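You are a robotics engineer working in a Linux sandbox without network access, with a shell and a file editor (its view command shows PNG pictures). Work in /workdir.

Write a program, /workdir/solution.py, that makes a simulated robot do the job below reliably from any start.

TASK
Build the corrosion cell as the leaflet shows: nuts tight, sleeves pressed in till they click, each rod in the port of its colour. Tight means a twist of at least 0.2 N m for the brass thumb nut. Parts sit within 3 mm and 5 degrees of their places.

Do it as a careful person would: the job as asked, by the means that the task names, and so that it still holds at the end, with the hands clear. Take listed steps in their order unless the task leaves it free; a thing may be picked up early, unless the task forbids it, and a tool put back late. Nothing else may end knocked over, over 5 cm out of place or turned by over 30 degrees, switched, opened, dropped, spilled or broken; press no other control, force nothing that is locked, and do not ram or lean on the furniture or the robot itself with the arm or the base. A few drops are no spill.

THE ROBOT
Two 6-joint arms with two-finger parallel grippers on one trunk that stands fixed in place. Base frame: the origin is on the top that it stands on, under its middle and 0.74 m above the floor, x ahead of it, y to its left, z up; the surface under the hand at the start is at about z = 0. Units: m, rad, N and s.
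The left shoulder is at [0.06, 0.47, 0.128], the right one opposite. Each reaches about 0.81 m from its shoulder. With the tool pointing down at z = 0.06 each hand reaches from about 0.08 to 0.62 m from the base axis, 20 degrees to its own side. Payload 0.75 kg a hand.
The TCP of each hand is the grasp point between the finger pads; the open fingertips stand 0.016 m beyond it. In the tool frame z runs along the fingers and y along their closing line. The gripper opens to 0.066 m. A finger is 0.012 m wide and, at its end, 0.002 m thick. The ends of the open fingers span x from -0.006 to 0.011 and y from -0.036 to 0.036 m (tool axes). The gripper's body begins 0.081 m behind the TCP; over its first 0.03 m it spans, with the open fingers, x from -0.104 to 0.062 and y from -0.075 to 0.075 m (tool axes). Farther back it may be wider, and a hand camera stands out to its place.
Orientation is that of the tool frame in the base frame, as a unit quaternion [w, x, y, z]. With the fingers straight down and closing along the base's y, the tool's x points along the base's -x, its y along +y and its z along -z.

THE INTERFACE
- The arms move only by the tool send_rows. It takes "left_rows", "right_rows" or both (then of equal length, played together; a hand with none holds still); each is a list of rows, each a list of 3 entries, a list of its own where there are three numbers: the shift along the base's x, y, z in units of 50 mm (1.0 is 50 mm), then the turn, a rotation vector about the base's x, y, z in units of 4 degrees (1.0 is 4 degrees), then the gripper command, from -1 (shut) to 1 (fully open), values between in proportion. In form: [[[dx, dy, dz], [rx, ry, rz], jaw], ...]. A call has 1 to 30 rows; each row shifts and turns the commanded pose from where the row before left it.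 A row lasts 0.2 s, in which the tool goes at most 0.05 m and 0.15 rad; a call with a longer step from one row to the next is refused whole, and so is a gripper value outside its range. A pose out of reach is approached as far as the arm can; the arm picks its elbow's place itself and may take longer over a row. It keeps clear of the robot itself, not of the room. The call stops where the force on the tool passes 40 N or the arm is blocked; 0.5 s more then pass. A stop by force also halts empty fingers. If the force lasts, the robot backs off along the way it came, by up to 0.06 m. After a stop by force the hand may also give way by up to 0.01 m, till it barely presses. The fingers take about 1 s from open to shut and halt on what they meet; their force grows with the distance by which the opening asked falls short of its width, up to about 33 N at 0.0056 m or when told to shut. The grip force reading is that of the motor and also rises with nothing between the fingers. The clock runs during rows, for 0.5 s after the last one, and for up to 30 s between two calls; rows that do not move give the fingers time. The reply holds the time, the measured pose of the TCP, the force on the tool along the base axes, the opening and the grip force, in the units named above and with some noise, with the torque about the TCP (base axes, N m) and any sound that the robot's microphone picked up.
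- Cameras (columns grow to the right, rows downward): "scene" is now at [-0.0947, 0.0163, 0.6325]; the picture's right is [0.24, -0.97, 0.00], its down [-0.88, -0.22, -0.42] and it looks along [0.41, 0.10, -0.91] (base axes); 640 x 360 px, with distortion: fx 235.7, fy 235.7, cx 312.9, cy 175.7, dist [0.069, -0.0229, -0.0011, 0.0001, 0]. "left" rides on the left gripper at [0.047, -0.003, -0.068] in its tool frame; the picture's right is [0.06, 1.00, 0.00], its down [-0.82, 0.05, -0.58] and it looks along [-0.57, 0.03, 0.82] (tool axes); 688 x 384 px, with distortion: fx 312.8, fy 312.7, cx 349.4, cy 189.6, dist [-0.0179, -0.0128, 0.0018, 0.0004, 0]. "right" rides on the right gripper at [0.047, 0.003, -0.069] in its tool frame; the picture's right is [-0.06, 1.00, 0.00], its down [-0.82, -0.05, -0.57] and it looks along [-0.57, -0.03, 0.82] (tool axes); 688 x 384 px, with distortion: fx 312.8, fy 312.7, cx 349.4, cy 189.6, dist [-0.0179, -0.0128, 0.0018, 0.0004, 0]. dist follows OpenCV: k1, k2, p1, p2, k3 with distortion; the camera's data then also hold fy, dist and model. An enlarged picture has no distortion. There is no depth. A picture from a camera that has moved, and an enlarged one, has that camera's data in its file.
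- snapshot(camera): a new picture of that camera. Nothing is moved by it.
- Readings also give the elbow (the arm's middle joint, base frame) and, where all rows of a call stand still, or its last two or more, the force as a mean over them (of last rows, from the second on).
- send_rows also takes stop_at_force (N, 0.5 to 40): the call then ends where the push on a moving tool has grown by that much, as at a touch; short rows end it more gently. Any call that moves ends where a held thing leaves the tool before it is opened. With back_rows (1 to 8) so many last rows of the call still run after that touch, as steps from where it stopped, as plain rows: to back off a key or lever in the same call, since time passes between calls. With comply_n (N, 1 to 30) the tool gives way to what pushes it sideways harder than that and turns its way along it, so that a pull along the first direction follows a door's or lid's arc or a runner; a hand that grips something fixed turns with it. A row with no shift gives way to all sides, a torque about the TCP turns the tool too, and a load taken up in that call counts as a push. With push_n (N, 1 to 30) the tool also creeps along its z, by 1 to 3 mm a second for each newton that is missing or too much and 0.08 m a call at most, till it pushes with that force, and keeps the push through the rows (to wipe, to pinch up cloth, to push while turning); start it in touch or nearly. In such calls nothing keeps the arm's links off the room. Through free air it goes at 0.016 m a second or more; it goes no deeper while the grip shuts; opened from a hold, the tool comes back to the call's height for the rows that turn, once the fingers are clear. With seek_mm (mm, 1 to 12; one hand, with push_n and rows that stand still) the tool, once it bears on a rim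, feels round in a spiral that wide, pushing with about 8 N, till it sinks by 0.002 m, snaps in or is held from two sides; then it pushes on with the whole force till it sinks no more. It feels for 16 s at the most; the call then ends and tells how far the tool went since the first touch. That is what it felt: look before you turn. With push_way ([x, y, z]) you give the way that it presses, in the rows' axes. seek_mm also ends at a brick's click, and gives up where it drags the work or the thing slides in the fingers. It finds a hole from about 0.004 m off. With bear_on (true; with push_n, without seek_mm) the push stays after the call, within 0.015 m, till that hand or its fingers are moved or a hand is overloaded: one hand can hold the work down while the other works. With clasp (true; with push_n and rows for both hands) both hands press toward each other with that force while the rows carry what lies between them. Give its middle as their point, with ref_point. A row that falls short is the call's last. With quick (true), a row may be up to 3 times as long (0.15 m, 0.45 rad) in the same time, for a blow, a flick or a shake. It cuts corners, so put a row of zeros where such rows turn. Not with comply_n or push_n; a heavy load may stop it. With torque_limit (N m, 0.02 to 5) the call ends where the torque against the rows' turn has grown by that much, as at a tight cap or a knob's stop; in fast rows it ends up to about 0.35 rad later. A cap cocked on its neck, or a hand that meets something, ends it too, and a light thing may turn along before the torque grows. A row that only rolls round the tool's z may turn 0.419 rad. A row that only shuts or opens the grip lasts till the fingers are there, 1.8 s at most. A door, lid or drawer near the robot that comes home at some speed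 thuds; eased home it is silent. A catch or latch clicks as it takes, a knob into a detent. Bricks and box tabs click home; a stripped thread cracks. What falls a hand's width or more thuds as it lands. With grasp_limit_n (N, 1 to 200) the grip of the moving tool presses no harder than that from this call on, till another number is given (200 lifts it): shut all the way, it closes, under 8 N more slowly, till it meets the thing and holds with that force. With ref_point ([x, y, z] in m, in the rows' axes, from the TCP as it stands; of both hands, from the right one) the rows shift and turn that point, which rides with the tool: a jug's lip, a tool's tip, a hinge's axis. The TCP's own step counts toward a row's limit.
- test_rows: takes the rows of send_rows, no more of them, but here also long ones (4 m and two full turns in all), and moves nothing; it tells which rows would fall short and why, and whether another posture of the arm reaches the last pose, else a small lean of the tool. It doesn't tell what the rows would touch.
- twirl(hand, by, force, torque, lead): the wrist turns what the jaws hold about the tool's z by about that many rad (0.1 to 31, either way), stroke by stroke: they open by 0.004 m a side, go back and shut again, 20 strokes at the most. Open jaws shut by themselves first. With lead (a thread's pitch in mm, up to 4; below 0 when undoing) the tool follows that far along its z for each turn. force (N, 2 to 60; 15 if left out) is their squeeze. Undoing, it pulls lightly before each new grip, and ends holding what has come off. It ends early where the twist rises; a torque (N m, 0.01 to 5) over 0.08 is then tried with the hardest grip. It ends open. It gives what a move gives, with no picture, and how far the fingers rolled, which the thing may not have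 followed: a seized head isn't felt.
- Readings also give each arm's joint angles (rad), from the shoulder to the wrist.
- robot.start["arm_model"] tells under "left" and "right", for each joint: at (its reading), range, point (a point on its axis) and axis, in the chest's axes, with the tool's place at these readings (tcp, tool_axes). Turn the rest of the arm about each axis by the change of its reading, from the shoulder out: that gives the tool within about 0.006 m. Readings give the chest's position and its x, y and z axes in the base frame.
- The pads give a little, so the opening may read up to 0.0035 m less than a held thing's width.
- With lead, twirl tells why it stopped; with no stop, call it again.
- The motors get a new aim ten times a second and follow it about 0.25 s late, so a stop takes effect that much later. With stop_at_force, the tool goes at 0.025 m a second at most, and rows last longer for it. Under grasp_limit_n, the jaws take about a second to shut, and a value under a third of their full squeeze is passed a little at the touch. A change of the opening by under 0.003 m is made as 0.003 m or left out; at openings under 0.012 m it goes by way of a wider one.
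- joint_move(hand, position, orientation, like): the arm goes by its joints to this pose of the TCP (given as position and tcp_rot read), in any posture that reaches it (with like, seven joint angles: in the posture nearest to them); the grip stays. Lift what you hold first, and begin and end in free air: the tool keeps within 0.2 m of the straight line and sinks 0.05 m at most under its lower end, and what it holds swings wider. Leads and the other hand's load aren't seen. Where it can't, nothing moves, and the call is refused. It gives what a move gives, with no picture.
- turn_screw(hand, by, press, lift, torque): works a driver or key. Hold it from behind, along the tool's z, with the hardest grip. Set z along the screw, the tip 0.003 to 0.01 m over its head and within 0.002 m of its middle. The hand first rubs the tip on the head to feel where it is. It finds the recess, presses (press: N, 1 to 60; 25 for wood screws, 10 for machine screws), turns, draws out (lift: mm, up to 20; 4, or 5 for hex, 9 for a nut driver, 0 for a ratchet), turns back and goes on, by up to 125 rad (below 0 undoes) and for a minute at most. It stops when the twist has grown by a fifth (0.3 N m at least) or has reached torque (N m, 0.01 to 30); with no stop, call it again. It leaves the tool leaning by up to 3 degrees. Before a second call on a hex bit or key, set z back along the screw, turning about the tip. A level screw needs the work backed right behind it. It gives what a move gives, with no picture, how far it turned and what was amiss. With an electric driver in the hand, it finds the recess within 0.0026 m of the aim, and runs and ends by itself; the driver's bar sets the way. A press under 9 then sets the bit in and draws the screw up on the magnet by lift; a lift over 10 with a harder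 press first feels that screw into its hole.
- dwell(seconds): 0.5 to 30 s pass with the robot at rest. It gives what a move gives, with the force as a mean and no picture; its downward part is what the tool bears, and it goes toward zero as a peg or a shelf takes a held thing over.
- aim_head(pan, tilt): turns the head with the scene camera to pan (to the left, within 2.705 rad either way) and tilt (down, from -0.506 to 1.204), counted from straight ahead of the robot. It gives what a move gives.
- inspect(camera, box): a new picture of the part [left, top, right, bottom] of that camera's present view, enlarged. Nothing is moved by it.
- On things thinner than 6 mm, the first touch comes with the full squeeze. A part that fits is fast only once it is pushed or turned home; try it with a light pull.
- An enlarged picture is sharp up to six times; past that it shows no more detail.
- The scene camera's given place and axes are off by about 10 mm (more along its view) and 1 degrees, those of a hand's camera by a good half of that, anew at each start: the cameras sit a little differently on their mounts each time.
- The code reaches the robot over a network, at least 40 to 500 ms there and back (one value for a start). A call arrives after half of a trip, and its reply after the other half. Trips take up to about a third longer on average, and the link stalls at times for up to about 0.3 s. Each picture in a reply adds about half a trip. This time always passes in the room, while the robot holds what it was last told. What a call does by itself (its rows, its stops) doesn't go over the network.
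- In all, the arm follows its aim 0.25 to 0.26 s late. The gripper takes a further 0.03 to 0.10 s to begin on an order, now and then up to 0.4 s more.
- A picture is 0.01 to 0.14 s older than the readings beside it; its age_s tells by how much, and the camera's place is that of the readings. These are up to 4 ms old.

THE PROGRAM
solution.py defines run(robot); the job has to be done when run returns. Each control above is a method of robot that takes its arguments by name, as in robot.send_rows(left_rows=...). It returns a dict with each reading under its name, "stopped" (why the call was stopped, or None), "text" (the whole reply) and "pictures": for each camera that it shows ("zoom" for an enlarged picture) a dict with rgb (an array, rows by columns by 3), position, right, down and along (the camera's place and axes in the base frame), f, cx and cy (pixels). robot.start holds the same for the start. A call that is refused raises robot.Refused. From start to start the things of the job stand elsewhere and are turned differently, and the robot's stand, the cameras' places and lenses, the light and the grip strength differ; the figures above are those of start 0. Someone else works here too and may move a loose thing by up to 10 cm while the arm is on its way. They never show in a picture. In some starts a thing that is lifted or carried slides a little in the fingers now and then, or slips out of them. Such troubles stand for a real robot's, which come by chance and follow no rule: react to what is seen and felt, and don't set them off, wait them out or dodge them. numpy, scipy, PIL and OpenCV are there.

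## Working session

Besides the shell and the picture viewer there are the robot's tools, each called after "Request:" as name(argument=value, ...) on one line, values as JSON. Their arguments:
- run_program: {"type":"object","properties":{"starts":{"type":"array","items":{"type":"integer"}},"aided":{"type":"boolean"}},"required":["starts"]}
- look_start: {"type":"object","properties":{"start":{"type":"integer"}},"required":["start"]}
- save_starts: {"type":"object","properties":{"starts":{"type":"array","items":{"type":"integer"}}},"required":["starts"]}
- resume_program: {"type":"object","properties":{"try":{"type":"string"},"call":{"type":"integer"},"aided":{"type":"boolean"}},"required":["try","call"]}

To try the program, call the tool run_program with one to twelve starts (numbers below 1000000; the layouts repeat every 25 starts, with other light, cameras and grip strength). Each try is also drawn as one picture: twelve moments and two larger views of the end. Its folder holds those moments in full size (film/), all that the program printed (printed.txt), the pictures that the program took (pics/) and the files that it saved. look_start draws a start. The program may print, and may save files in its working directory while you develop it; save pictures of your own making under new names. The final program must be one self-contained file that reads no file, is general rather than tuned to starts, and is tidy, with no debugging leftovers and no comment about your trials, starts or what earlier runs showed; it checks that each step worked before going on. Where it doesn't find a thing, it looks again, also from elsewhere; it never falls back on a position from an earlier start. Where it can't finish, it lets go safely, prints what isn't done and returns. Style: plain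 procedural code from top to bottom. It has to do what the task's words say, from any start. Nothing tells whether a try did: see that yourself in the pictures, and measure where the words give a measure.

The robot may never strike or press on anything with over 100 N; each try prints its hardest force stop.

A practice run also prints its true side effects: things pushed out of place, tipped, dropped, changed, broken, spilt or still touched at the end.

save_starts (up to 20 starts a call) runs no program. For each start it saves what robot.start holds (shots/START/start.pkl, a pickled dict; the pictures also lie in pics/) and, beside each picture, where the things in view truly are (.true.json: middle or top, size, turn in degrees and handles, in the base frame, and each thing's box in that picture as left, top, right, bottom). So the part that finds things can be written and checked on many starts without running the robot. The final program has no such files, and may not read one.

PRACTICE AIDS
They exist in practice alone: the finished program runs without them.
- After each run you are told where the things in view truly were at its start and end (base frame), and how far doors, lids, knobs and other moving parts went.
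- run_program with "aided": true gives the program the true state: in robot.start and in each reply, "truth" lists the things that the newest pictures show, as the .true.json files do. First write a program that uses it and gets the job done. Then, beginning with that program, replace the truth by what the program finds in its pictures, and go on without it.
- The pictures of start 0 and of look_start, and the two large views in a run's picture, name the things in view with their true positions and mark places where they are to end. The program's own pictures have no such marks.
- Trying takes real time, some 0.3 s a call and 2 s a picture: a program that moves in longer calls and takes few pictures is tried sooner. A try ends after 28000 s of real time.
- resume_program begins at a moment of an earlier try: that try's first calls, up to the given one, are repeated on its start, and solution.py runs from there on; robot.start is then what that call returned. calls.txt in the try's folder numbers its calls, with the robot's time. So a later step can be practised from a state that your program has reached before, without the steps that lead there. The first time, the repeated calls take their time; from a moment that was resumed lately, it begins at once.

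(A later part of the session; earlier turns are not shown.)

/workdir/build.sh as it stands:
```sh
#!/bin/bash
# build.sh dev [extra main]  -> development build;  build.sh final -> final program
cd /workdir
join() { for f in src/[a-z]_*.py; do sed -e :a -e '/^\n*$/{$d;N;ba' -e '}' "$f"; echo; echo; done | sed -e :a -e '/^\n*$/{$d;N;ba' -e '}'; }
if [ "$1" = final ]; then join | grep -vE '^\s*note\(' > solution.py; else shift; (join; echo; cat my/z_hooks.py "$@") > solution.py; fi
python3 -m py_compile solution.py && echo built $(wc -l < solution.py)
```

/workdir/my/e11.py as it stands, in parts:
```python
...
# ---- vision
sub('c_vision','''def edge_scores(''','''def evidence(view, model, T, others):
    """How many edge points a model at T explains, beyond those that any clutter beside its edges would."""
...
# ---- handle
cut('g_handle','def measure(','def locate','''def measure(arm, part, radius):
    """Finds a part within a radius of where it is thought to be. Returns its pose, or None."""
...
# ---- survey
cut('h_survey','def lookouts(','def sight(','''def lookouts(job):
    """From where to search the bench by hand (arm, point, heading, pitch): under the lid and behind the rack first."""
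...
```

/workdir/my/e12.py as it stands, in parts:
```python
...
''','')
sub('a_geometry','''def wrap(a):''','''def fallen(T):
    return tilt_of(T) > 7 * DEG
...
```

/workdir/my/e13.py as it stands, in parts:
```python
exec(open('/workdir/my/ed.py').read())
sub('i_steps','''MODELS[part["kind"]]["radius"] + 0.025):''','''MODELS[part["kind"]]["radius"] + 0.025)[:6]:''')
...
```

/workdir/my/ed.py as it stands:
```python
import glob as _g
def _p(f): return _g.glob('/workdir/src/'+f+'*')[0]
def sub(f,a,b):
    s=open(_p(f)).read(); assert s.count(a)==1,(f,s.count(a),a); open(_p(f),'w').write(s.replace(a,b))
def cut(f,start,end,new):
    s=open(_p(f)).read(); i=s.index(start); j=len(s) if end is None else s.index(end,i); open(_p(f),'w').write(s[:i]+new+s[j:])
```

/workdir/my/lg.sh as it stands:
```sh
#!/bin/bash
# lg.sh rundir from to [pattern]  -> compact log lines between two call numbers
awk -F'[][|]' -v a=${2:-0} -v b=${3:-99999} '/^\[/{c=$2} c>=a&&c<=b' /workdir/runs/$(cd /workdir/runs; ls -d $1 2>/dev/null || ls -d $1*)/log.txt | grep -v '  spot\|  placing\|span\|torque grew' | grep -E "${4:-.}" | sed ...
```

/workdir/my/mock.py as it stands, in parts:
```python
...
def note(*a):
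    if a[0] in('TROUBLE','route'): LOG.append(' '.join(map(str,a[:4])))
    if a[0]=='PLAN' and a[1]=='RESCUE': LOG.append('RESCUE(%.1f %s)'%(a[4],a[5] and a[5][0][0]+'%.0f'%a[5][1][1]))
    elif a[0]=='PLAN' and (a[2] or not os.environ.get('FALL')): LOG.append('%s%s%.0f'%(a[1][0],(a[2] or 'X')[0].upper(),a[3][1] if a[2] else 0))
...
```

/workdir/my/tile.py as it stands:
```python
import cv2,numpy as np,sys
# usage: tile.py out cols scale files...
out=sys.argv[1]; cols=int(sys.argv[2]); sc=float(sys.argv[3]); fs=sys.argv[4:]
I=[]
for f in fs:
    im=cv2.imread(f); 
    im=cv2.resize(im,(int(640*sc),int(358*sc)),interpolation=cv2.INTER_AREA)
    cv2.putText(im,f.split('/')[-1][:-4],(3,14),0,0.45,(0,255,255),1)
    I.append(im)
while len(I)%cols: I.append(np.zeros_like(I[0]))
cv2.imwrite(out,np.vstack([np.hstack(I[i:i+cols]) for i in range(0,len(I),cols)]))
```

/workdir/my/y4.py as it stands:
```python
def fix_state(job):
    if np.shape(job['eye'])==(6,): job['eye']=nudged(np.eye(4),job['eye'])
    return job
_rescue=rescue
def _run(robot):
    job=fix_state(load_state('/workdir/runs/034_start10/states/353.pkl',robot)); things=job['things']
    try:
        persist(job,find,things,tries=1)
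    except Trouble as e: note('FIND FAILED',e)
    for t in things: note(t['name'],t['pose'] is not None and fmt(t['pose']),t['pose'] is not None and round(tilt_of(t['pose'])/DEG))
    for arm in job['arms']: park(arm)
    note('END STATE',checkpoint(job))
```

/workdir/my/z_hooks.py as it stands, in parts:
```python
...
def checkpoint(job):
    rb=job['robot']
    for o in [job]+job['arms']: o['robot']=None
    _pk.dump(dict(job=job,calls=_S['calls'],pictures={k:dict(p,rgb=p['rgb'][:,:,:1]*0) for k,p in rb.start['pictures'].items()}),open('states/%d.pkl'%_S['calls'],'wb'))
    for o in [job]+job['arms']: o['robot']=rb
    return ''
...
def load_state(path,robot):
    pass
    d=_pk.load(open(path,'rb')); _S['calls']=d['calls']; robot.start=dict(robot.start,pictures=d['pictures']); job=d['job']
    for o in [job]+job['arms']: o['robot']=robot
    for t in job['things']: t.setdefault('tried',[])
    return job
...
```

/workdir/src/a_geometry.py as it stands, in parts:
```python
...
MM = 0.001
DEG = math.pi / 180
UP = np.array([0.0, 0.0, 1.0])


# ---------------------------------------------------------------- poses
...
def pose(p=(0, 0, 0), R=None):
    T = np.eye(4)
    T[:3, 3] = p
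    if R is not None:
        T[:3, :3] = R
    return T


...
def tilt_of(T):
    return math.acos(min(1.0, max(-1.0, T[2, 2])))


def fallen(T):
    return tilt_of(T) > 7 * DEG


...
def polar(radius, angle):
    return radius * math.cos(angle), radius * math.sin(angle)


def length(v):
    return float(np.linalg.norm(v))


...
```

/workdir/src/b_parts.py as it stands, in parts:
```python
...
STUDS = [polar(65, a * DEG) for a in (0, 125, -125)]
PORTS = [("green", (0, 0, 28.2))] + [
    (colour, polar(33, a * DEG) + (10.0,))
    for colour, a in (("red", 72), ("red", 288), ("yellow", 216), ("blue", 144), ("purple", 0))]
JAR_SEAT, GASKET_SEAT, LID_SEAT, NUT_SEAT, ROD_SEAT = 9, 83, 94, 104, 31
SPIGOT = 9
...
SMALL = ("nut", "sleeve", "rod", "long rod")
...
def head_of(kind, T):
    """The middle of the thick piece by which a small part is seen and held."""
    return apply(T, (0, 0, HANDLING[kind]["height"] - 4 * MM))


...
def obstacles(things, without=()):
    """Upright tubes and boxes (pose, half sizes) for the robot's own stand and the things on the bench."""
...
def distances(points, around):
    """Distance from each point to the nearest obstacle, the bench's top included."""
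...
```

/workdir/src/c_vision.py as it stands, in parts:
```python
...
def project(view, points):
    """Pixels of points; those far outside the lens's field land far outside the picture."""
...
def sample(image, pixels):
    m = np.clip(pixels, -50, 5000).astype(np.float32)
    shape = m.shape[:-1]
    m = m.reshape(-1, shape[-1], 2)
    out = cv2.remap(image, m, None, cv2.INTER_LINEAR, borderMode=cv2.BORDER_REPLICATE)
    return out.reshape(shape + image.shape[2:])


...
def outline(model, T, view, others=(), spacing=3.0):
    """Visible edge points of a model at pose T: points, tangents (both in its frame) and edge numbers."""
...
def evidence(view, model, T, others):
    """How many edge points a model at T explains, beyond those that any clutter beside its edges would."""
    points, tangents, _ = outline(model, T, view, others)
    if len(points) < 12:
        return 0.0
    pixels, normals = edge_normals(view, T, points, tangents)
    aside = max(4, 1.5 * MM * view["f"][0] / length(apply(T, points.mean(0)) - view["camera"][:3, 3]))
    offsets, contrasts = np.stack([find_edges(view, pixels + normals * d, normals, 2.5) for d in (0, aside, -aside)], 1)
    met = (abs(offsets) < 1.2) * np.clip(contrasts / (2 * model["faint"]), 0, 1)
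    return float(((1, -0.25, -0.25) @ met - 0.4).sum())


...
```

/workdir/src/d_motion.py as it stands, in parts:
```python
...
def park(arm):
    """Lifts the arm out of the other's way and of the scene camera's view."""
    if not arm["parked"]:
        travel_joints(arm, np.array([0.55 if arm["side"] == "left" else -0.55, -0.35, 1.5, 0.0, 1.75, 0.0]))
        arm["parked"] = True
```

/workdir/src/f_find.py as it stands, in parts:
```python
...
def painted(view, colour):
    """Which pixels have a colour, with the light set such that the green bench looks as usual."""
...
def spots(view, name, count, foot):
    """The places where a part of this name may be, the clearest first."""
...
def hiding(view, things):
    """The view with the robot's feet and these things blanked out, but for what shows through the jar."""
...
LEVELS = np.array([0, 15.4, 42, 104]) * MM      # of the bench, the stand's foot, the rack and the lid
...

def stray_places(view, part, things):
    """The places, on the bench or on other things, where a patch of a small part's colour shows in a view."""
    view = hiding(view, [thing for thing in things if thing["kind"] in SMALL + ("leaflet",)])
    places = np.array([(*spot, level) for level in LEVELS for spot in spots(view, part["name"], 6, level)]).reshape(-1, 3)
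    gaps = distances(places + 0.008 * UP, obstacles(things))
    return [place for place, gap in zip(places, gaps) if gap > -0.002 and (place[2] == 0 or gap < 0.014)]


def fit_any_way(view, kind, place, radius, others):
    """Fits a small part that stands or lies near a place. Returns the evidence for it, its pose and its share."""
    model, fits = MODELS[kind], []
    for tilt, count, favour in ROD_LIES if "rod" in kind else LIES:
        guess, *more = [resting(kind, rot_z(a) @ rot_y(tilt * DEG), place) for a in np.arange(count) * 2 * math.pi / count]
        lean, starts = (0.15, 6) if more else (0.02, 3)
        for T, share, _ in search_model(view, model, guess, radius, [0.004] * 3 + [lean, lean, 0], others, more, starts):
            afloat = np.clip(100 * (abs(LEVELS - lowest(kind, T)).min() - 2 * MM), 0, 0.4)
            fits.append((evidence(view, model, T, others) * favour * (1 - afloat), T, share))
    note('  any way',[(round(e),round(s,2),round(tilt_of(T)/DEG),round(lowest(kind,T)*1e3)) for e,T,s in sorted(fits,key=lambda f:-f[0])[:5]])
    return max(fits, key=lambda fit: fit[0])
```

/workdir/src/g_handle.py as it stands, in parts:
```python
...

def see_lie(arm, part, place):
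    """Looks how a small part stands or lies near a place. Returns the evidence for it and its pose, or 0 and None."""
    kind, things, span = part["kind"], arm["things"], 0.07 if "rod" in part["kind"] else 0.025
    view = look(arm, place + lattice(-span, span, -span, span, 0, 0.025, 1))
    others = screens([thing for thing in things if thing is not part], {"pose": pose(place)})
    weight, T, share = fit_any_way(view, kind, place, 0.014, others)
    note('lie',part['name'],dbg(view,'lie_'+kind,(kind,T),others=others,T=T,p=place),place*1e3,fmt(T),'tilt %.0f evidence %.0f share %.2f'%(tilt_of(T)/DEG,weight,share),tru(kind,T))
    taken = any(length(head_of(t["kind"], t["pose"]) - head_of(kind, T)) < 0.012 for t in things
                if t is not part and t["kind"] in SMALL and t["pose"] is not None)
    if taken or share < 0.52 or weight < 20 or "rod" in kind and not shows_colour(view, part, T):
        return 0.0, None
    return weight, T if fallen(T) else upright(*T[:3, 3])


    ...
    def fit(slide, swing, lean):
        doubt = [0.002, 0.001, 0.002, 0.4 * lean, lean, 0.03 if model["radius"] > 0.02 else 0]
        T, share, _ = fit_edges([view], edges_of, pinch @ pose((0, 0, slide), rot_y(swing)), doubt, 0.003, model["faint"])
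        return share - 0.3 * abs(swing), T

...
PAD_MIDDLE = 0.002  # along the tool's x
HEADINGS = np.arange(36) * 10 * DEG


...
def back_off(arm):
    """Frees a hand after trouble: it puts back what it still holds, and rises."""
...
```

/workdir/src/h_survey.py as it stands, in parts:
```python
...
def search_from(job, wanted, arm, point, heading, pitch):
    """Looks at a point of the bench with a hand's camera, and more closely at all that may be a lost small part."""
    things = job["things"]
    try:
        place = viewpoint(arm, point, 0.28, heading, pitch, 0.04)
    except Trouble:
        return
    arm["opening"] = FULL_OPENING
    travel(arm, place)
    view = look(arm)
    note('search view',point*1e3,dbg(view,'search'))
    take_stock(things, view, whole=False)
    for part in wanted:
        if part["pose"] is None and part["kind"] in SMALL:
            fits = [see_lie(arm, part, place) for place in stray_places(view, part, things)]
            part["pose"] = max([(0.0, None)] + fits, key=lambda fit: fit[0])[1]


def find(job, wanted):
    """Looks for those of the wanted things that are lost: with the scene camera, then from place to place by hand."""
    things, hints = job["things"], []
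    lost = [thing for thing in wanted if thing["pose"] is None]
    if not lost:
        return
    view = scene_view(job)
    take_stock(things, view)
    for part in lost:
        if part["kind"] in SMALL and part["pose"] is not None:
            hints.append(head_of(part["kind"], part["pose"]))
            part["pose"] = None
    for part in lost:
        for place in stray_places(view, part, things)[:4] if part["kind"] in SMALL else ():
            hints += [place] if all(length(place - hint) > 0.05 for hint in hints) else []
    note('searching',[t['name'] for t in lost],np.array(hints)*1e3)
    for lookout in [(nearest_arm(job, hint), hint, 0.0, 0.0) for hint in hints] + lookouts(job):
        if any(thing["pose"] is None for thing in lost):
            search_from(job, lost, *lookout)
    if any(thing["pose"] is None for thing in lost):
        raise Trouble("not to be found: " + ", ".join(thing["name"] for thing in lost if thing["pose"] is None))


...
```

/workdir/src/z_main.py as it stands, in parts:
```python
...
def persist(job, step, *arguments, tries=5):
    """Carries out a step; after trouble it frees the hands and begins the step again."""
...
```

Request:
resume_program(try="034_start10", call=353, aided=true)

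```text
start 10: the program ran to its end; ended at 1128 s after 171 calls; force stops 0; side effects: none; picture: runs/035_start10/film.png
truly, at the start (base frame, m): cell stand middle [0.165, -0.029, 0.06], turned 168.0 degrees; glass jar middle [0.198, 0.162, 0.041], turned -71.0 degrees; orange rim gasket middle [0.359, 0.186, 0.006], turned -109.0 degrees; white cell lid middle [0.255, 0.371, 0.014], turned 97.0 degrees; green specimen rod middle [0.348, -0.269, 0.077], turned -97.0 degrees; purple gas tube middle [0.336, -0.36, 0.068], turned -97.0 degrees; red graphite rod middle [0.365, -0.132, 0.068], turned -97.0 degrees; red graphite rod middle [0.342, -0.315, 0.068], turned -97.0 degrees; blue reference electrode middle [0.354, -0.223, 0.068], turned -97.0 degrees; yellow temperature probe middle [0.359, -0.178, 0.068], turned -97.0 degrees; brass thumb nut middle [0.461, -0.288, 0.008], turned -121.0 degrees; brass thumb nut middle [0.535, -0.268, 0.008], turned 122.0 degrees; brass thumb nut middle [0.259, -0.167, 0.008], turned 108.0 degrees; black port sleeve middle [0.256, -0.421, 0.012], turned 96.0 degrees; black port sleeve middle [0.171, -0.213, 0.012], turned 94.0 degrees; black port sleeve middle [0.325, 0.031, 0.012], turned -135.0 degrees
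truly, at the end (base frame, m): cell stand middle [0.165, -0.029, 0.06], turned 168.0 degrees; glass jar middle [0.165, -0.03, 0.05], turned -17.0 degrees; white cell lid middle [0.165, -0.03, 0.108], turned 168.0 degrees; green specimen rod middle [0.348, -0.269, 0.077], turned -97.0 degrees; purple gas tube middle [0.336, -0.36, 0.068], turned -97.0 degrees; red graphite rod middle [0.195, 0.086, 0.015], turned -23.0 degrees; red graphite rod middle [0.342, -0.315, 0.068], turned -97.0 degrees; blue reference electrode middle [0.354, -0.223, 0.068], turned -97.0 degrees; yellow temperature probe middle [0.359, -0.178, 0.068], turned -97.0 degrees; brass thumb nut middle [0.461, -0.29, 0.008], turned -122.0 degrees; brass thumb nut middle [0.535, -0.268, 0.008], turned 122.0 degrees; black port sleeve middle [0.256, -0.421, 0.012], turned 96.0 degrees; black port sleeve middle [0.189, -0.248, 0.011], turned 170.0 degrees; black port sleeve middle [0.199, 0.277, 0.011], turned -115.0 degrees; black port sleeve middle [0.318, 0.283, 0.012], turned 60.0 degrees; black port sleeve middle [0.112, -0.32, 0.012], turned 13.0 degrees
calls 524 clock 1128 real 894
```

```bash
cd /workdir; W=230 my/lg.sh 035_start10 0 99999 | grep -v 'any way\|rods' | sed -E 's/\([-0-9. ]+\|[^)]*\) tilt/tilt/' | head -120
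```

```text
353 STEP find [] 
363 scene view #1
363 searching ['nut', 'sleeve', 'sleeve', 'sleeve', 'sleeve', 'red rod'] [[ 320.41 276.09 13. ]
 [ 494. -604. 0. ]
 [ 254. -602. 0. ]
 [ -16. -602. 0. ]
 [ 256. 302. 0. ]
 [ 204. 276. 0. ]
 [ -34. 538. 0. ]
 [ 198. 56. 0. ]
 [ 240. -68. 0. ]
 [ 432. -388. 0. ]]
365 search view [320.41 276.09 13. ] #2
366 lie nut #3 [ 622. -266. 0.] tilt 154 evidence -19 share 0.19 
367 lie nut #4 [ 606. -248. 0.] tilt 153 evidence -29 share 0.28 
368 lie nut #5 [ 594. -234. 0.] tilt 36 evidence -5 share 0.43 
369 lie nut #6 [ 582. -220. 0.] tilt 30 evidence -3 share 0.48 
370 lie nut #7 [ 558. -192. 0.] tilt 160 evidence -39 share 0.09 
371 lie nut #8 [ 570. -206. 0.] tilt 155 evidence -33 share 0.16 
372 lie nut #9 [ 504. -102. 42.] tilt 27 evidence -47 share 0.07 
373 lie sleeve #10 [326. 280. 0.] tilt 179 evidence 74 share 0.76 T 318 283 z 0..23 60.0
374 lie sleeve #11 [196. 64. 0.] tilt 158 evidence -13 share 0.33 
375 lie sleeve #12 [218. 138. 0.] tilt 89 evidence -23 share 0.37 
376 lie sleeve #13 [204. 92. 0.] tilt 24 evidence -27 share 0.14 
377 lie sleeve #14 [208. 108. 0.] tilt 24 evidence -25 share 0.12 
378 lie sleeve #15 [172. 38. 15.4] tilt 38 evidence 1 share 0.45 
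379 lie sleeve #16 [196. 64. 0.] tilt 158 evidence -14 share 0.30 
380 lie sleeve #17 [218. 138. 0.] tilt 91 evidence -22 share 0.42 
381 lie sleeve #18 [204. 92. 0.] tilt 23 evidence -22 share 0.26 
382 lie sleeve #19 [208. 108. 0.] tilt 24 evidence -28 share 0.13 
383 lie sleeve #20 [200. 76. 0.] tilt 24 evidence -22 share 0.19 
384 lie sleeve #21 [172. 38. 15.4] tilt 39 evidence 12 share 0.54 
385 lie sleeve #22 [196. 64. 0.] tilt 158 evidence -10 share 0.36 
386 lie sleeve #23 [218. 138. 0.] tilt 89 evidence -27 share 0.42 
387 lie sleeve #24 [204. 92. 0.] tilt 24 evidence -28 share 0.15 
388 lie sleeve #25 [208. 108. 0.] tilt 25 evidence -26 share 0.16 
389 lie sleeve #26 [200. 76. 0.] tilt 25 evidence -19 share 0.20 
390 lie sleeve #27 [172. 38. 15.4] tilt 40 evidence 12 share 0.55 
391 lie sleeve #28 [196. 64. 0.] tilt 91 evidence -7 share 0.42 
392 lie sleeve #29 [218. 138. 0.] tilt 26 evidence -23 share 0.24 
393 lie sleeve #30 [204. 92. 0.] tilt 24 evidence -26 share 0.19 
394 lie sleeve #31 [208. 108. 0.] tilt 24 evidence -29 share 0.13 
395 lie sleeve #32 [200. 76. 0.] tilt 28 evidence -17 share 0.38 
396 lie sleeve #33 [172. 38. 15.4] tilt 40 evidence 13 share 0.54 
397 lie red rod #34 [190. 46. 0.] tilt 75 evidence 12 share 0.62 
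398 lie red rod #35 [192. 50. 15.4] tilt 101 evidence 16 share 0.67 
399 lie red rod #36 [190. 38. 15.4] tilt 101 evidence 12 share 0.67 
402 search view [ 494. -604. 0.] #37
403 lie sleeve #38 [ 596. -612. 0.] tilt 91 evidence 0 share 0.47 
404 lie sleeve #39 [ 490. -610. 0.] tilt 89 evidence -6 share 0.42 
405 lie sleeve #40 [ 430. -610. 0.] tilt 88 evidence -13 share 0.41 
406 lie sleeve #41 [ 476. -610. 0.] tilt 89 evidence -5 share 0.45 
407 lie sleeve #42 [ 452. -610. 0.] tilt 89 evidence -18 share 0.41 
408 lie sleeve #43 [ 640. -614. 0.] tilt 0 evidence -34 share 0.36 
409 lie sleeve #44 [ 596. -612. 0.] tilt 91 evidence -2 share 0.50 
410 lie sleeve #45 [ 490. -610. 0.] tilt 89 evidence -6 share 0.42 
411 lie sleeve #46 [ 430. -610. 0.] tilt 88 evidence -20 share 0.34 
412 lie sleeve #47 [ 476. -610. 0.] tilt 89 evidence -2 share 0.43 
413 lie sleeve #48 [ 452. -610. 0.] tilt 89 evidence -9 share 0.47 
414 lie sleeve #49 [ 640. -614. 0.] tilt 153 evidence -30 share 0.32 
415 lie sleeve #50 [ 596. -612. 0.] tilt 91 evidence 7 share 0.51 
416 lie sleeve #51 [ 490. -610. 0.] tilt 89 evidence -6 share 0.43 
417 lie sleeve #52 [ 430. -610. 0.] tilt 88 evidence -12 share 0.42 
418 lie sleeve #53 [ 476. -610. 0.] tilt 89 evidence 1 share 0.46 
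419 lie sleeve #54 [ 452. -610. 0.] tilt 89 evidence -9 share 0.43 
420 lie sleeve #55 [ 640. -614. 0.] tilt 0 evidence -35 share 0.38 
422 search view [ 254. -602. 0.] #56
423 lie sleeve #57 [ 366. -610. 0.] tilt 99 evidence -13 share 0.31 
424 lie sleeve #58 [ 274. -608. 0.] tilt 99 evidence -8 share 0.31 
425 lie sleeve #59 [ 568. -618. 0.] tilt 90 evidence -7 share 0.45 
426 lie sleeve #60 [ 466. -610. 0.] tilt 90 evidence 1 share 0.45 
427 lie sleeve #61 [ 534. -612. 0.] tilt 90 evidence 14 share 0.44 
428 lie sleeve #62 [ 596. -620. 0.] tilt 90 evidence -17 share 0.37 
429 lie sleeve #63 [ 366. -610. 0.] tilt 81 evidence -24 share 0.22 
430 lie sleeve #64 [ 274. -608. 0.] tilt 81 evidence -30 share 0.22 
431 lie sleeve #65 [ 568. -618. 0.] tilt 91 evidence -9 share 0.42 
432 lie sleeve #66 [ 466. -610. 0.] tilt 90 evidence -7 share 0.42 
433 lie sleeve #67 [ 534. -612. 0.] tilt 90 evidence 16 share 0.49 
434 lie sleeve #68 [ 596. -620. 0.] tilt 90 evidence -11 share 0.42 
435 lie sleeve #69 [ 366. -610. 0.] tilt 99 evidence -23 share 0.29 
436 lie sleeve #70 [ 274. -608. 0.] tilt 81 evidence -27 share 0.22 
437 lie sleeve #71 [ 568. -618. 0.] tilt 83 evidence -11 share 0.35 
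438 lie sleeve #72 [ 466. -610. 0.] tilt 85 evidence -16 share 0.39 
439 lie sleeve #73 [ 534. -612. 0.] tilt 90 evidence 13 share 0.48 
440 lie sleeve #74 [ 596. -620. 0.] tilt 85 evidence -11 share 0.46 
442 search view [ -16. -602. 0.] #75
443 lie nut #76 [ 102. -616. 0.] tilt 149 evidence -51 share 0.16 
444 lie nut #77 [ 118. -612. 0.] tilt 151 evidence -47 share 0.14 
445 lie nut #78 [ 86. -618. 0.] tilt 79 evidence -36 share 0.28 
446 lie nut #79 [ 100. -600. 0.] tilt 25 evidence -45 share 0.10 
447 lie sleeve #80 [ 20. -606. 0.] tilt 21 evidence -29 share 0.23 
448 lie sleeve #81 [ 18. -618. 0.] tilt 89 evidence -27 share 0.36 
449 lie sleeve #82 [ 20. -606. 0.] tilt 91 evidence -22 share 0.37 
450 lie sleeve #83 [ 18. -618. 0.] tilt 24 evidence -19 share 0.28 
451 lie sleeve #84 [ 20. -606. 0.] tilt 21 evidence -27 share 0.26 
452 lie sleeve #85 [ 18. -618. 0.] tilt 89 evidence -17 share 0.42 
455 search view [256. 302. 0.] #86
456 lie nut #87 [ 546. -170. 0.] tilt 88 evidence -22 share 0.23 
457 lie nut #88 [ 534. -158. 0.] tilt 84 evidence -27 share 0.23 
458 lie nut #89 [ 522. -146. 0.] tilt 83 evidence -30 share 0.26 
459 lie nut #90 [ 508. -132. 0.] tilt 154 evidence -42 share 0.10 
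460 lie nut #91 [488. -98. 15.4] tilt 155 evidence -46 share 0.08 
461 lie nut #92 [480. -74. 42.] tilt 89 evidence -26 share 0.20 
462 lie sleeve #93 [258. 302. 0.] tilt 89 evidence 55 share 0.73 T 318 283 z 0..23 60.0
463 lie sleeve #94 [206. 276. 0.] tilt 89 evidence 34 share 0.65 T 199 277 z -3..25 -115.0
464 lie sleeve #95 [ 406. -178. 0.] tilt 27 evidence -3 share 0.38 
465 lie sleeve #96 [ 404. -204. 0.] tilt 26 evidence 9 share 0.36 
466 lie sleeve #97 [ 406. -192. 0.] tilt 26 evidence 11 share 0.45 
467 lie sleeve #98 [ 394. -174. 0.] tilt 27 evidence -2 share 0.24 
468 lie sleeve #99 [ 392. -144. 15.4] tilt 90 evidence -4 share 0.29 
469 lie sleeve #100 [ 390. -166. 15.4] tilt 26 evidence 1 share 0.40 
470 lie sleeve #101 [ 368. -106. 42.] tilt 26 evidence -4 share 0.33 
471 lie sleeve #102 [206. 276. 0.] tilt 89 evidence 41 share 0.68 T 199 277 z -3..25 -115.0
472 lie sleeve #103 [ 406. -178. 0.] tilt 27 evidence 1 share 0.37 
473 lie sleeve #104 [ 404. -204. 0.] tilt 26 evidence 8 share 0.35 
474 lie sleeve #105 [ 406. -192. 0.] tilt 26 evidence 12 share 0.36 
475 lie sleeve #106 [ 394. -174. 0.] tilt 27 evidence -5 share 0.25 
476 lie sleeve #107 [ 404. -166. 0.] tilt 90 evidence 7 share 0.33 
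477 lie sleeve #108 [ 392. -144. 15.4] tilt 90 evidence -5 share 0.27 
478 lie sleeve #109 [ 390. -166. 15.4] tilt 26 evidence 2 share 0.39 
```

```bash
cd /workdir; W=200 my/lg.sh 035_start10 479 99999 | grep -v 'any way\|rods' | sed -E 's/\([-0-9. ]+\|[^)]*\) tilt/tilt/' | grep -v 'evidence -\|evidence [0-9] ' | head -70; python3 my/tile.py my/a.png 2 0.9 runs/035_start10/dbg/{002,034,035,037}_*.jpg
```

```text
482 lie sleeve #113 [ 404. -204. 0.] tilt 26 evidence 10 share 0.41 
483 lie sleeve #114 [ 406. -192. 0.] tilt 26 evidence 10 share 0.42 
485 lie sleeve #116 [ 404. -166. 0.] tilt 90 evidence 10 share 0.38 
493 search view [204. 276. 0.] #123
495 lie nut #125 [ 292. -248. 0.] tilt 89 evidence 22 share 0.49 
496 lie nut #126 [ 280. -196. 0.] tilt 90 evidence 13 share 0.75 
497 lie nut #127 [ 290. -232. 0.] tilt 91 evidence 34 share 0.57 
498 lie nut #128 [ 260. -154. 0.] tilt 90 evidence 25 share 0.85 
500 lie nut #130 [220. -54. 42.] tilt 90 evidence 14 share 1.00 
505 lie nut #135 [212. -46. 104.] tilt 21 evidence 10 share 0.55 
512 lie red rod #142 [196. 46. 0.] tilt 75 evidence 52 share 0.88 
513 lie red rod #143 [190. 52. 15.4] tilt 86 evidence 52 share 0.85 
514 lie red rod #144 [188. 38. 15.4] tilt 87 evidence 48 share 0.87 
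517 search view [-34. 538. 0.] #145
521 lie sleeve #149 [ 24. 638. 0.] tilt 96 evidence 33 share 0.69 
523 leaflet (460.0 126.0 0 | 0 0.0 0.0) 0
523 rack (346.0 -246.0 0 | 0 0.0 -8.0) 0
523 stand (168.5 -30.6 -0.5 | 0 0.0 -102.5) 0
523 jar (169.5 -31.9 8.5 | 0 0.0 52.5) 0
523 gasket (169.5 -31.9 82.5 | 0 0.0 -62.5) 0
523 lid (168.5 -30.6 93.5 | 0 0.0 -102.5) 0
523 nut (298.8 -218.7 12.9 | -55.9 -12.5 -167.4) 91
523 nut (463.0 -291.1 0.8 | 0 0.0 -0.0) 0
523 nut (534.6 -272.7 0 | 0 0.0 0.0) 0
523 sleeve (326.7 279.7 22.7 | -0.4 0.4 -85.6) 179
523 sleeve (254.2 -421.2 0 | 0 0.0 0.0) 0
523 sleeve (264.0 291.3 9.1 | -27.4 50.3 118.6) 89
523 sleeve (217.6 270.4 9.2 | -51.6 24.8 154.3) 89
523 sleeve (1.1 652.8 10.4 | 51.9 -23.5 -24.1) 96
523 sleeve (112.0 -318.8 0 | 0 0.0 0.0) 0
523 green rod (342.8 -268.8 6.0 | 0 0.0 0.0) 0
523 red rod (211.9 151.8 19.9 | -11.8 -55.9 -101.8) 86
523 red rod (336.4 -314.3 6.0 | 0 0.0 0.0) 0
523 yellow rod (355.6 -177.7 6.0 | 0 0.0 0.0) 0
523 blue rod (349.2 -223.2 6.0 | 0 0.0 0.0) 0
523 purple rod (330.0 -359.9 6.0 | 0 0.0 0.0) 0
524 END STATE 
524 END rss 317 MB cpu 373
```

View /workdir/my/a.png

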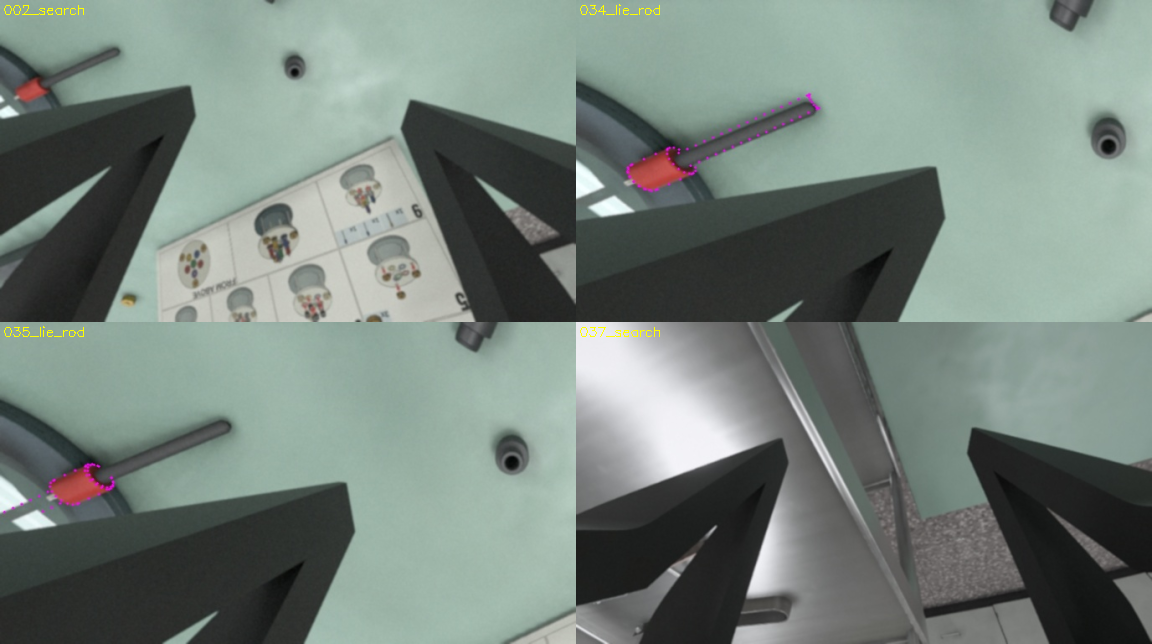

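```bash
cd /workdir; python3 my/tile.py my/a.png 3 0.62 runs/035_start10/dbg/{123,127,128,145,149,142}_*.jpg; python3 - <<'EOF'
import cv2
a=cv2.imread('/workdir/my/a.png'); b=cv2.imread('/workdir/runs/035_start10/dbg/001_scene.jpg'); s=a.shape[1]/b.shape[1]; b=cv2.resize(b,(a.shape[1],int(b.shape[0]*s)),interpolation=cv2.INTER_AREA)
import numpy as np; cv2.imwrite('/workdir/my/a.png',np.vstack([a,b]))
EOF
```

```text
(no output)
```

View /workdir/my/a.png

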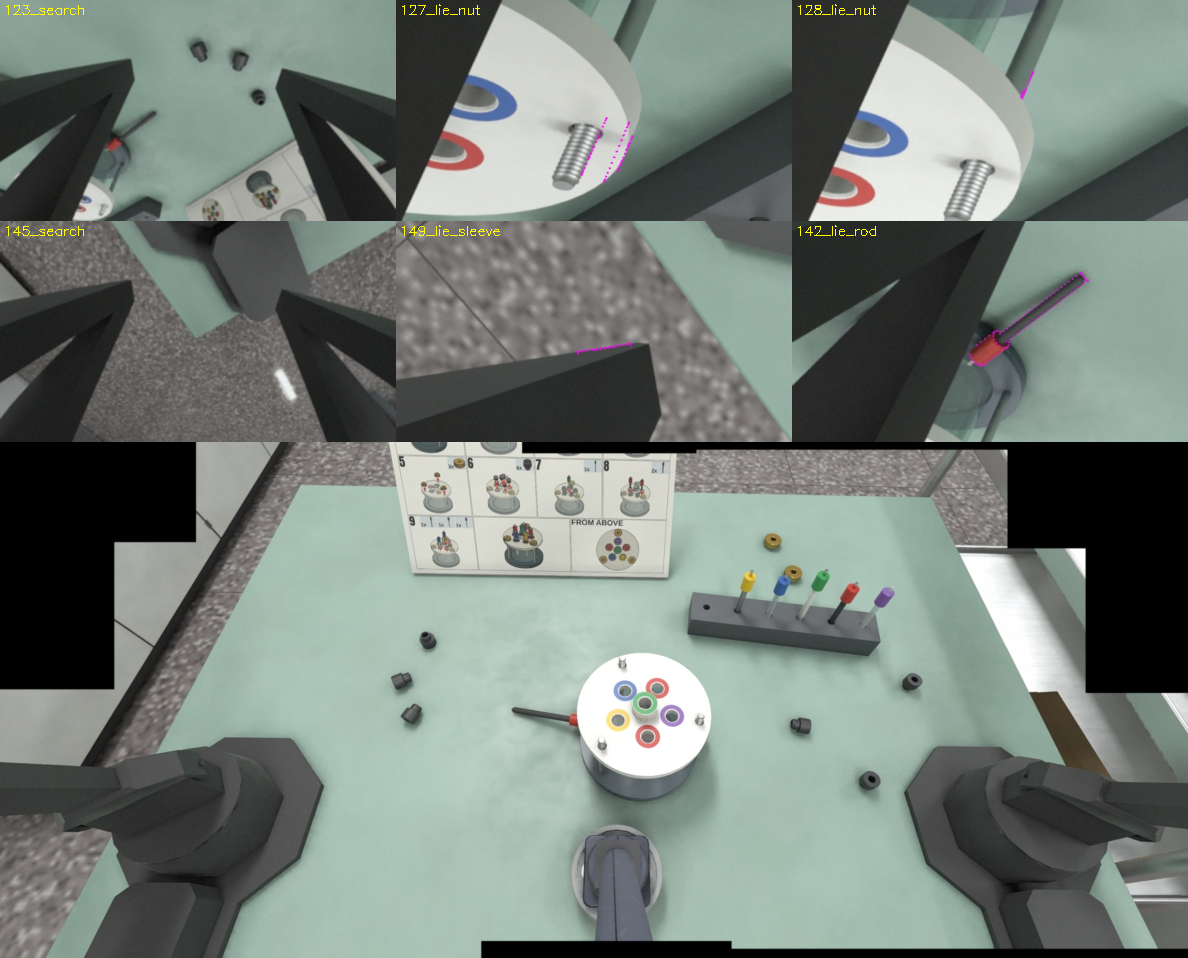

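```bash
cd /workdir; cat > my/e14.py <<'EOF'
exec(open('/workdir/my/ed.py').read())
sub('c_vision','''    """How many edge points a model at T explains, beyond those that any clutter beside its edges would."""''','''    """How many edge points a model at T explains, beyond what clutter would; those out of sight count against it."""''')
sub('c_vision','''    return float(((1, -0.25, -0.25) @ met - 0.4).sum())''','''    unseen = len(outline(model, T, dict(view, hidden=None, centre=view["centre"] + 2000, size=view["size"] + 4000))[0])
    return float(((1, -0.25, -0.25) @ met - 0.4).sum()) - 0.12 * (unseen - len(points))''')
sub('c_vision','''    unseen = len(''','''    whole = len(''')
sub('c_vision','''(unseen - len(points))''','''(whole - len(points))''')
cut('f_find','def stray_places(','def fit_any_way','''def stray_places(view, part, things):
    """The places, on the bench or on other things, where a patch of a small part's colour shows in a view."""
    view = hiding(view, [thing for thing in things if thing["kind"] in SMALL + ("leaflet",)])
    places = np.array([(*spot, level) for level in LEVELS for spot in spots(view, part["name"], 8, level)]).reshape(-1, 3)
    ring = np.array([polar(0.03, a) + (0,) for a in HEADINGS])
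    on_bench = lambda place: sample(painted(view, "bench"), project(view, place + ring)[None]).mean() > 0.3
    return [place for place, gap in zip(places, distances(places + 0.008 * UP, obstacles(things)))
            if gap > -0.002 and (on_bench(place) if place[2] == 0 else gap < 0.014)]


''')
sub('g_handle','''HEADINGS = np.arange(36) * 10 * DEG
''','')
sub('a_geometry','''UP = np.array([0.0, 0.0, 1.0])
''','''UP = np.array([0.0, 0.0, 1.0])
HEADINGS = np.arange(36) * 10 * DEG
''')
sub('g_handle','''    taken = any(length(head_of(t["kind"], t["pose"]) - head_of(kind, T)) < 0.012 for t in things
                if t is not part and t["kind"] in SMALL and t["pose"] is not None)
    if taken or share < 0.52''','''    if is_taken(things, part, T) or share < 0.52''')
sub('g_handle','''def see_lie(''','''def is_taken(things, part, T):
    """Whether another small part is known to be where this one would be at T."""
    return any(length(head_of(t["kind"], t["pose"]) - head_of(part["kind"], T)) < 0.012 for t in things
               if t is not part and t["kind"] in SMALL and t["pose"] is not None)


def see_lie(''')
sub('h_survey','''    for part in wanted:
        if part["pose"] is None and part["kind"] in SMALL:
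            fits = [see_lie(arm, part, place) for place in stray_places(view, part, things)]
            part["pose"] = max([(0.0, None)] + fits, key=lambda fit: fit[0])[1]
''','''    for name in sorted({part["name"] for part in wanted if part["kind"] in SMALL and part["pose"] is None}):
        lost = [part for part in wanted if part["name"] == name and part["pose"] is None]
        near = [p for p in stray_places(view, lost[0], things) if length(p - view["camera"][:3, 3]) < 0.4]
        for _, T in sorted([see_lie(arm, lost[0], p) for p in near], key=lambda fit: -fit[0]):
            if lost and T is not None and not is_taken(things, lost[0], T):
                lost.pop()["pose"] = T
''')
sub('h_survey','''[:4] if part["kind"] in SMALL else ():''','''[:6] if part["kind"] in SMALL else ():''')
EOF
python3 my/e14.py; ./build.sh dev my/y4.py
```

```text
built 2356
```

Request:
resume_program(try="034_start10", call=353, aided=false)

```text
start 10: the program ran to its end; ended at 980 s after 118 calls; force stops 0; side effects: none; picture: runs/036_start10/film.png
truly, at the start (base frame, m): cell stand middle [0.165, -0.029, 0.06], turned 168.0 degrees; glass jar middle [0.198, 0.162, 0.041], turned -71.0 degrees; orange rim gasket middle [0.359, 0.186, 0.006], turned -109.0 degrees; white cell lid middle [0.255, 0.371, 0.014], turned 97.0 degrees; green specimen rod middle [0.348, -0.269, 0.077], turned -97.0 degrees; purple gas tube middle [0.336, -0.36, 0.068], turned -97.0 degrees; red graphite rod middle [0.365, -0.132, 0.068], turned -97.0 degrees; red graphite rod middle [0.342, -0.315, 0.068], turned -97.0 degrees; blue reference electrode middle [0.354, -0.223, 0.068], turned -97.0 degrees; yellow temperature probe middle [0.359, -0.178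, 0.068], turned -97.0 degrees; brass thumb nut middle [0.461, -0.288, 0.008], turned -121.0 degrees; brass thumb nut middle [0.535, -0.268, 0.008], turned 122.0 degrees; brass thumb nut middle [0.259, -0.167, 0.008], turned 108.0 degrees; black port sleeve middle [0.256, -0.421, 0.012], turned 96.0 degrees; black port sleeve middle [0.171, -0.213, 0.012], turned 94.0 degrees; black port sleeve middle [0.325, 0.031, 0.012], turned -135.0 degrees
truly, at the end (base frame, m): cell stand middle [0.165, -0.029, 0.06], turned 168.0 degrees; glass jar middle [0.165, -0.03, 0.05], turned -17.0 degrees; white cell lid middle [0.165, -0.03, 0.108], turned 168.0 degrees; green specimen rod middle [0.348, -0.269, 0.077], turned -97.0 degrees; purple gas tube middle [0.336, -0.36, 0.068], turned -97.0 degrees; red graphite rod middle [0.195, 0.086, 0.015], turned -23.0 degrees; red graphite rod middle [0.342, -0.315, 0.068], turned -97.0 degrees; blue reference electrode middle [0.354, -0.223, 0.068], turned -97.0 degrees; yellow temperature probe middle [0.359, -0.178, 0.068], turned -97.0 degrees; brass thumb nut middle [0.461, -0.29, 0.008], turned -122.0 degrees; brass thumb nut middle [0.535, -0.268, 0.008], turned 122.0 degrees; black port sleeve middle [0.256, -0.421, 0.012], turned 96.0 degrees; black port sleeve middle [0.189, -0.248, 0.011], turned 170.0 degrees; black port sleeve middle [0.199, 0.277, 0.011], turned -115.0 degrees; black port sleeve middle [0.318, 0.283, 0.012], turned 60.0 degrees; black port sleeve middle [0.112, -0.32, 0.012], turned 13.0 degrees
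calls 471 clock 980 real 445
```

```bash
cd /workdir; W=200 my/lg.sh 036_start10 0 99999 | grep -v 'any way\|rods' | sed -E 's/\([-0-9. ]+\|[^)]*\) tilt/tilt/' | grep -v 'evidence -\|evidence [0-9] ' | head -70; grep -c ' lie ' runs/036_start10/log.txt
```

```text
353 STEP find [] 
363 scene view #1
363 searching ['nut', 'sleeve', 'sleeve', 'sleeve', 'sleeve', 'red rod'] [[ 320.38 276.13 13. ]
 [ 494. -604. 0. ]
 [ 254. -602. 0. ]
 [ -16. -602. 0. ]
 [ 204. -606. 0. ]
 [ 276. 12. 0. ]
 [ 256. 302. 0. ]
 [ 204. 276. 0. ]
 [ 188. -250. 0. ]
 [ 334. -386. 0. ]
 [ 198. 56. 0. ]
 [ 432. -388. 0. ]
 [ 232. -66. 15.4 ]
 [ 158. -36. 15.4 ]]
365 search view [320.38 276.13 13. ] #2
366 lie red rod #3 [190. 46. 0.] tilt 75 evidence 15 share 0.65 
369 lie sleeve #6 [326. 280. 0.] tilt 180 evidence 73 share 0.71 
379 search view [ 494. -604. 0.] #14
389 search view [ 254. -602. 0.] #23
395 search view [ -16. -602. 0.] #28
399 search view [ 204. -606. 0.] #31
410 search view [276. 12. 0.] #40
420 lie nut #50 [162. 4. 104.] tilt 180 evidence 16 share 0.60 
438 search view [256. 302. 0.] #67
439 lie sleeve #68 [258. 302. 0.] tilt 89 evidence 51 share 0.73 
440 lie sleeve #69 [206. 276. 0.] tilt 90 evidence 24 share 0.61 
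442 search view [204. 276. 0.] #70
447 lie red rod #75 [196. 46. 0.] tilt 75 evidence 45 share 0.89 
448 lie red rod #76 [190. 52. 15.4] tilt 86 evidence 44 share 0.84 
449 lie red rod #77 [190. 38. 15.4] tilt 86 evidence 42 share 0.83 
454 search view [ 188. -250. 0.] #80
455 lie nut #81 [ 174. -108. 15.4] tilt 180 evidence 38 share 0.56 
456 lie nut #82 [160. 16. 104.] tilt 24 evidence 10 share 0.68 
462 lie sleeve #88 [ 190. -250. 0.] tilt 89 evidence 64 share 0.72 
470 leaflet (460.0 126.0 0 | 0 0.0 0.0) 0
470 rack (346.0 -246.0 0 | 0 0.0 -8.0) 0
470 stand (168.5 -30.6 -0.5 | 0 0.0 -102.5) 0
470 jar (169.5 -31.9 8.5 | 0 0.0 52.5) 0
470 gasket (169.5 -31.9 82.5 | 0 0.0 -62.5) 0
470 lid (168.5 -30.6 93.5 | 0 0.0 -102.5) 0
470 nut (173.7 -106.6 31.5 | -0.4 -0.1 22.0) 180
470 nut (463.0 -291.1 0.8 | 0 0.0 -0.0) 0
470 nut (534.6 -272.7 0 | 0 0.0 0.0) 0
470 sleeve (192.7 -237.8 9.9 | -10.4 -56.3 -100.4) 89
470 sleeve (254.2 -421.2 0 | 0 0.0 0.0) 0
470 sleeve (217.5 270.4 9.0 | -51.8 24.4 154.8) 90
470 sleeve (263.7 291.4 9.1 | -27.3 50.4 118.4) 89
470 sleeve (326.6 279.7 22.8 | -0.4 0.3 -79.7) 180
470 sleeve (112.0 -318.8 0 | 0 0.0 0.0) 0
470 green rod (342.8 -268.8 6.0 | 0 0.0 0.0) 0
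470 red rod (218.7 148.5 1.2 | -15.6 -53.0 -107.4) 75
470 red rod (336.4 -314.3 6.0 | 0 0.0 0.0) 0
470 yellow rod (355.6 -177.7 6.0 | 0 0.0 0.0) 0
470 blue rod (349.2 -223.2 6.0 | 0 0.0 0.0) 0
470 purple rod (330.0 -359.9 6.0 | 0 0.0 0.0) 0
471 END STATE 
471 END rss 317 MB cpu 230
86
```

```bash
cd /workdir; cat > my/e15.py <<'EOF'
exec(open('/workdir/my/ed.py').read())
sub('g_handle','share < 0.52 or weight < 20','share < 0.45 or weight < 22')
sub('h_survey','''            hints += [place] if all(length(place - hint) > 0.05 for hint in hints) else []''','''            if abs(place[1]) < 0.56 and all(length(place - hint) > 0.05 for hint in hints):
                hints.append(place)''')
EOF
python3 my/e15.py
cat > my/y5.py <<'EOF'
def _run(robot):
    job=load_state('/workdir/runs/036_start10/states/471.pkl',robot); things=job['things']
    def only(name,seat,keep):
        hid=[t for t in things if t['name']==name and t['seat'] is None and not keep(t)]
        for t in hid: t['name']='x'+name
        try: persist(job,install_next,name,[pose(np.array(seat)*MM)],tries=3)
        except Trouble as e: note('FAILED',e); [back_off(a) for a in job['arms']]
        for t in hid: t['name']=name
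    only('nut',STUDS[0]+(NUT_SEAT,),lambda t:fallen(t['pose']))
    x,y,z=PORTS[1][1]
    only('sleeve',(x,y,LID_SEAT+z-SPIGOT),lambda t:fallen(t['pose']) and t['pose'][1,3]<0)
    only('red rod',(x,y,ROD_SEAT),lambda t:fallen(t['pose']))
    x,y,z=PORTS[2][1]
    only('sleeve',(x,y,LID_SEAT+z-SPIGOT),lambda t:tilt_of(t['pose'])>3)
    for arm in job['arms']: park(arm)
    note('END STATE',checkpoint(job))
EOF
./build.sh dev my/y5.py
```

```text
built 2361
```

Request:
resume_program(try="036_start10", call=471, aided=false)

```text
start 10: the program ran to its end; ended at 1703 s after 335 calls; force stops 0; side effects: none; picture: runs/037_start10/film.png
truly, at the start (base frame, m): cell stand middle [0.165, -0.029, 0.06], turned 168.0 degrees; glass jar middle [0.198, 0.162, 0.041], turned -71.0 degrees; orange rim gasket middle [0.359, 0.186, 0.006], turned -109.0 degrees; white cell lid middle [0.255, 0.371, 0.014], turned 97.0 degrees; green specimen rod middle [0.348, -0.269, 0.077], turned -97.0 degrees; purple gas tube middle [0.336, -0.36, 0.068], turned -97.0 degrees; red graphite rod middle [0.365, -0.132, 0.068], turned -97.0 degrees; red graphite rod middle [0.342, -0.315, 0.068], turned -97.0 degrees; blue reference electrode middle [0.354, -0.223, 0.068], turned -97.0 degrees; yellow temperature probe middle [0.359, -0.178, 0.068], turned -97.0 degrees; brass thumb nut middle [0.461, -0.288, 0.008], turned -121.0 degrees; brass thumb nut middle [0.535, -0.268, 0.008], turned 122.0 degrees; brass thumb nut middle [0.259, -0.167, 0.008], turned 108.0 degrees; black port sleeve middle [0.256, -0.421, 0.012], turned 96.0 degrees; black port sleeve middle [0.171, -0.213, 0.012], turned 94.0 degrees; black port sleeve middle [0.325, 0.031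, 0.012], turned -135.0 degrees
truly, at the end (base frame, m): cell stand middle [0.165, -0.029, 0.06], turned 168.0 degrees; glass jar middle [0.165, -0.03, 0.05], turned -17.0 degrees; white cell lid middle [0.165, -0.03, 0.108], turned 168.0 degrees; green specimen rod middle [0.348, -0.269, 0.077], turned -97.0 degrees; purple gas tube middle [0.336, -0.36, 0.068], turned -97.0 degrees; red graphite rod middle [0.194, -0.047, 0.092], turned -139.0 degrees; red graphite rod middle [0.342, -0.315, 0.068], turned -97.0 degrees; blue reference electrode middle [0.354, -0.223, 0.068], turned -97.0 degrees; yellow temperature probe middle [0.359, -0.178, 0.068], turned -97.0 degrees; brass thumb nut middle [0.461, -0.29, 0.008], turned -122.0 degrees; brass thumb nut middle [0.535, -0.268, 0.008], turned 122.0 degrees; brass thumb nut middle [0.152, -0.093, 0.119], turned -35.0 degrees; black port sleeve middle [0.256, -0.421, 0.012], turned 96.0 degrees; black port sleeve middle [0.194, -0.047, 0.107], turned 75.0 degrees; black port sleeve middle [0.199, 0.277, 0.011], turned -115.0 degrees; black port sleeve middle [0.133, -0.033, 0.107], turned -93.0 degrees
Trouble: the nut cannot be put in its place as it is held
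Trouble: the sleeve is not where it was
Trouble: the red rod is not where it was
calls 806 clock 1703 real 1041
```

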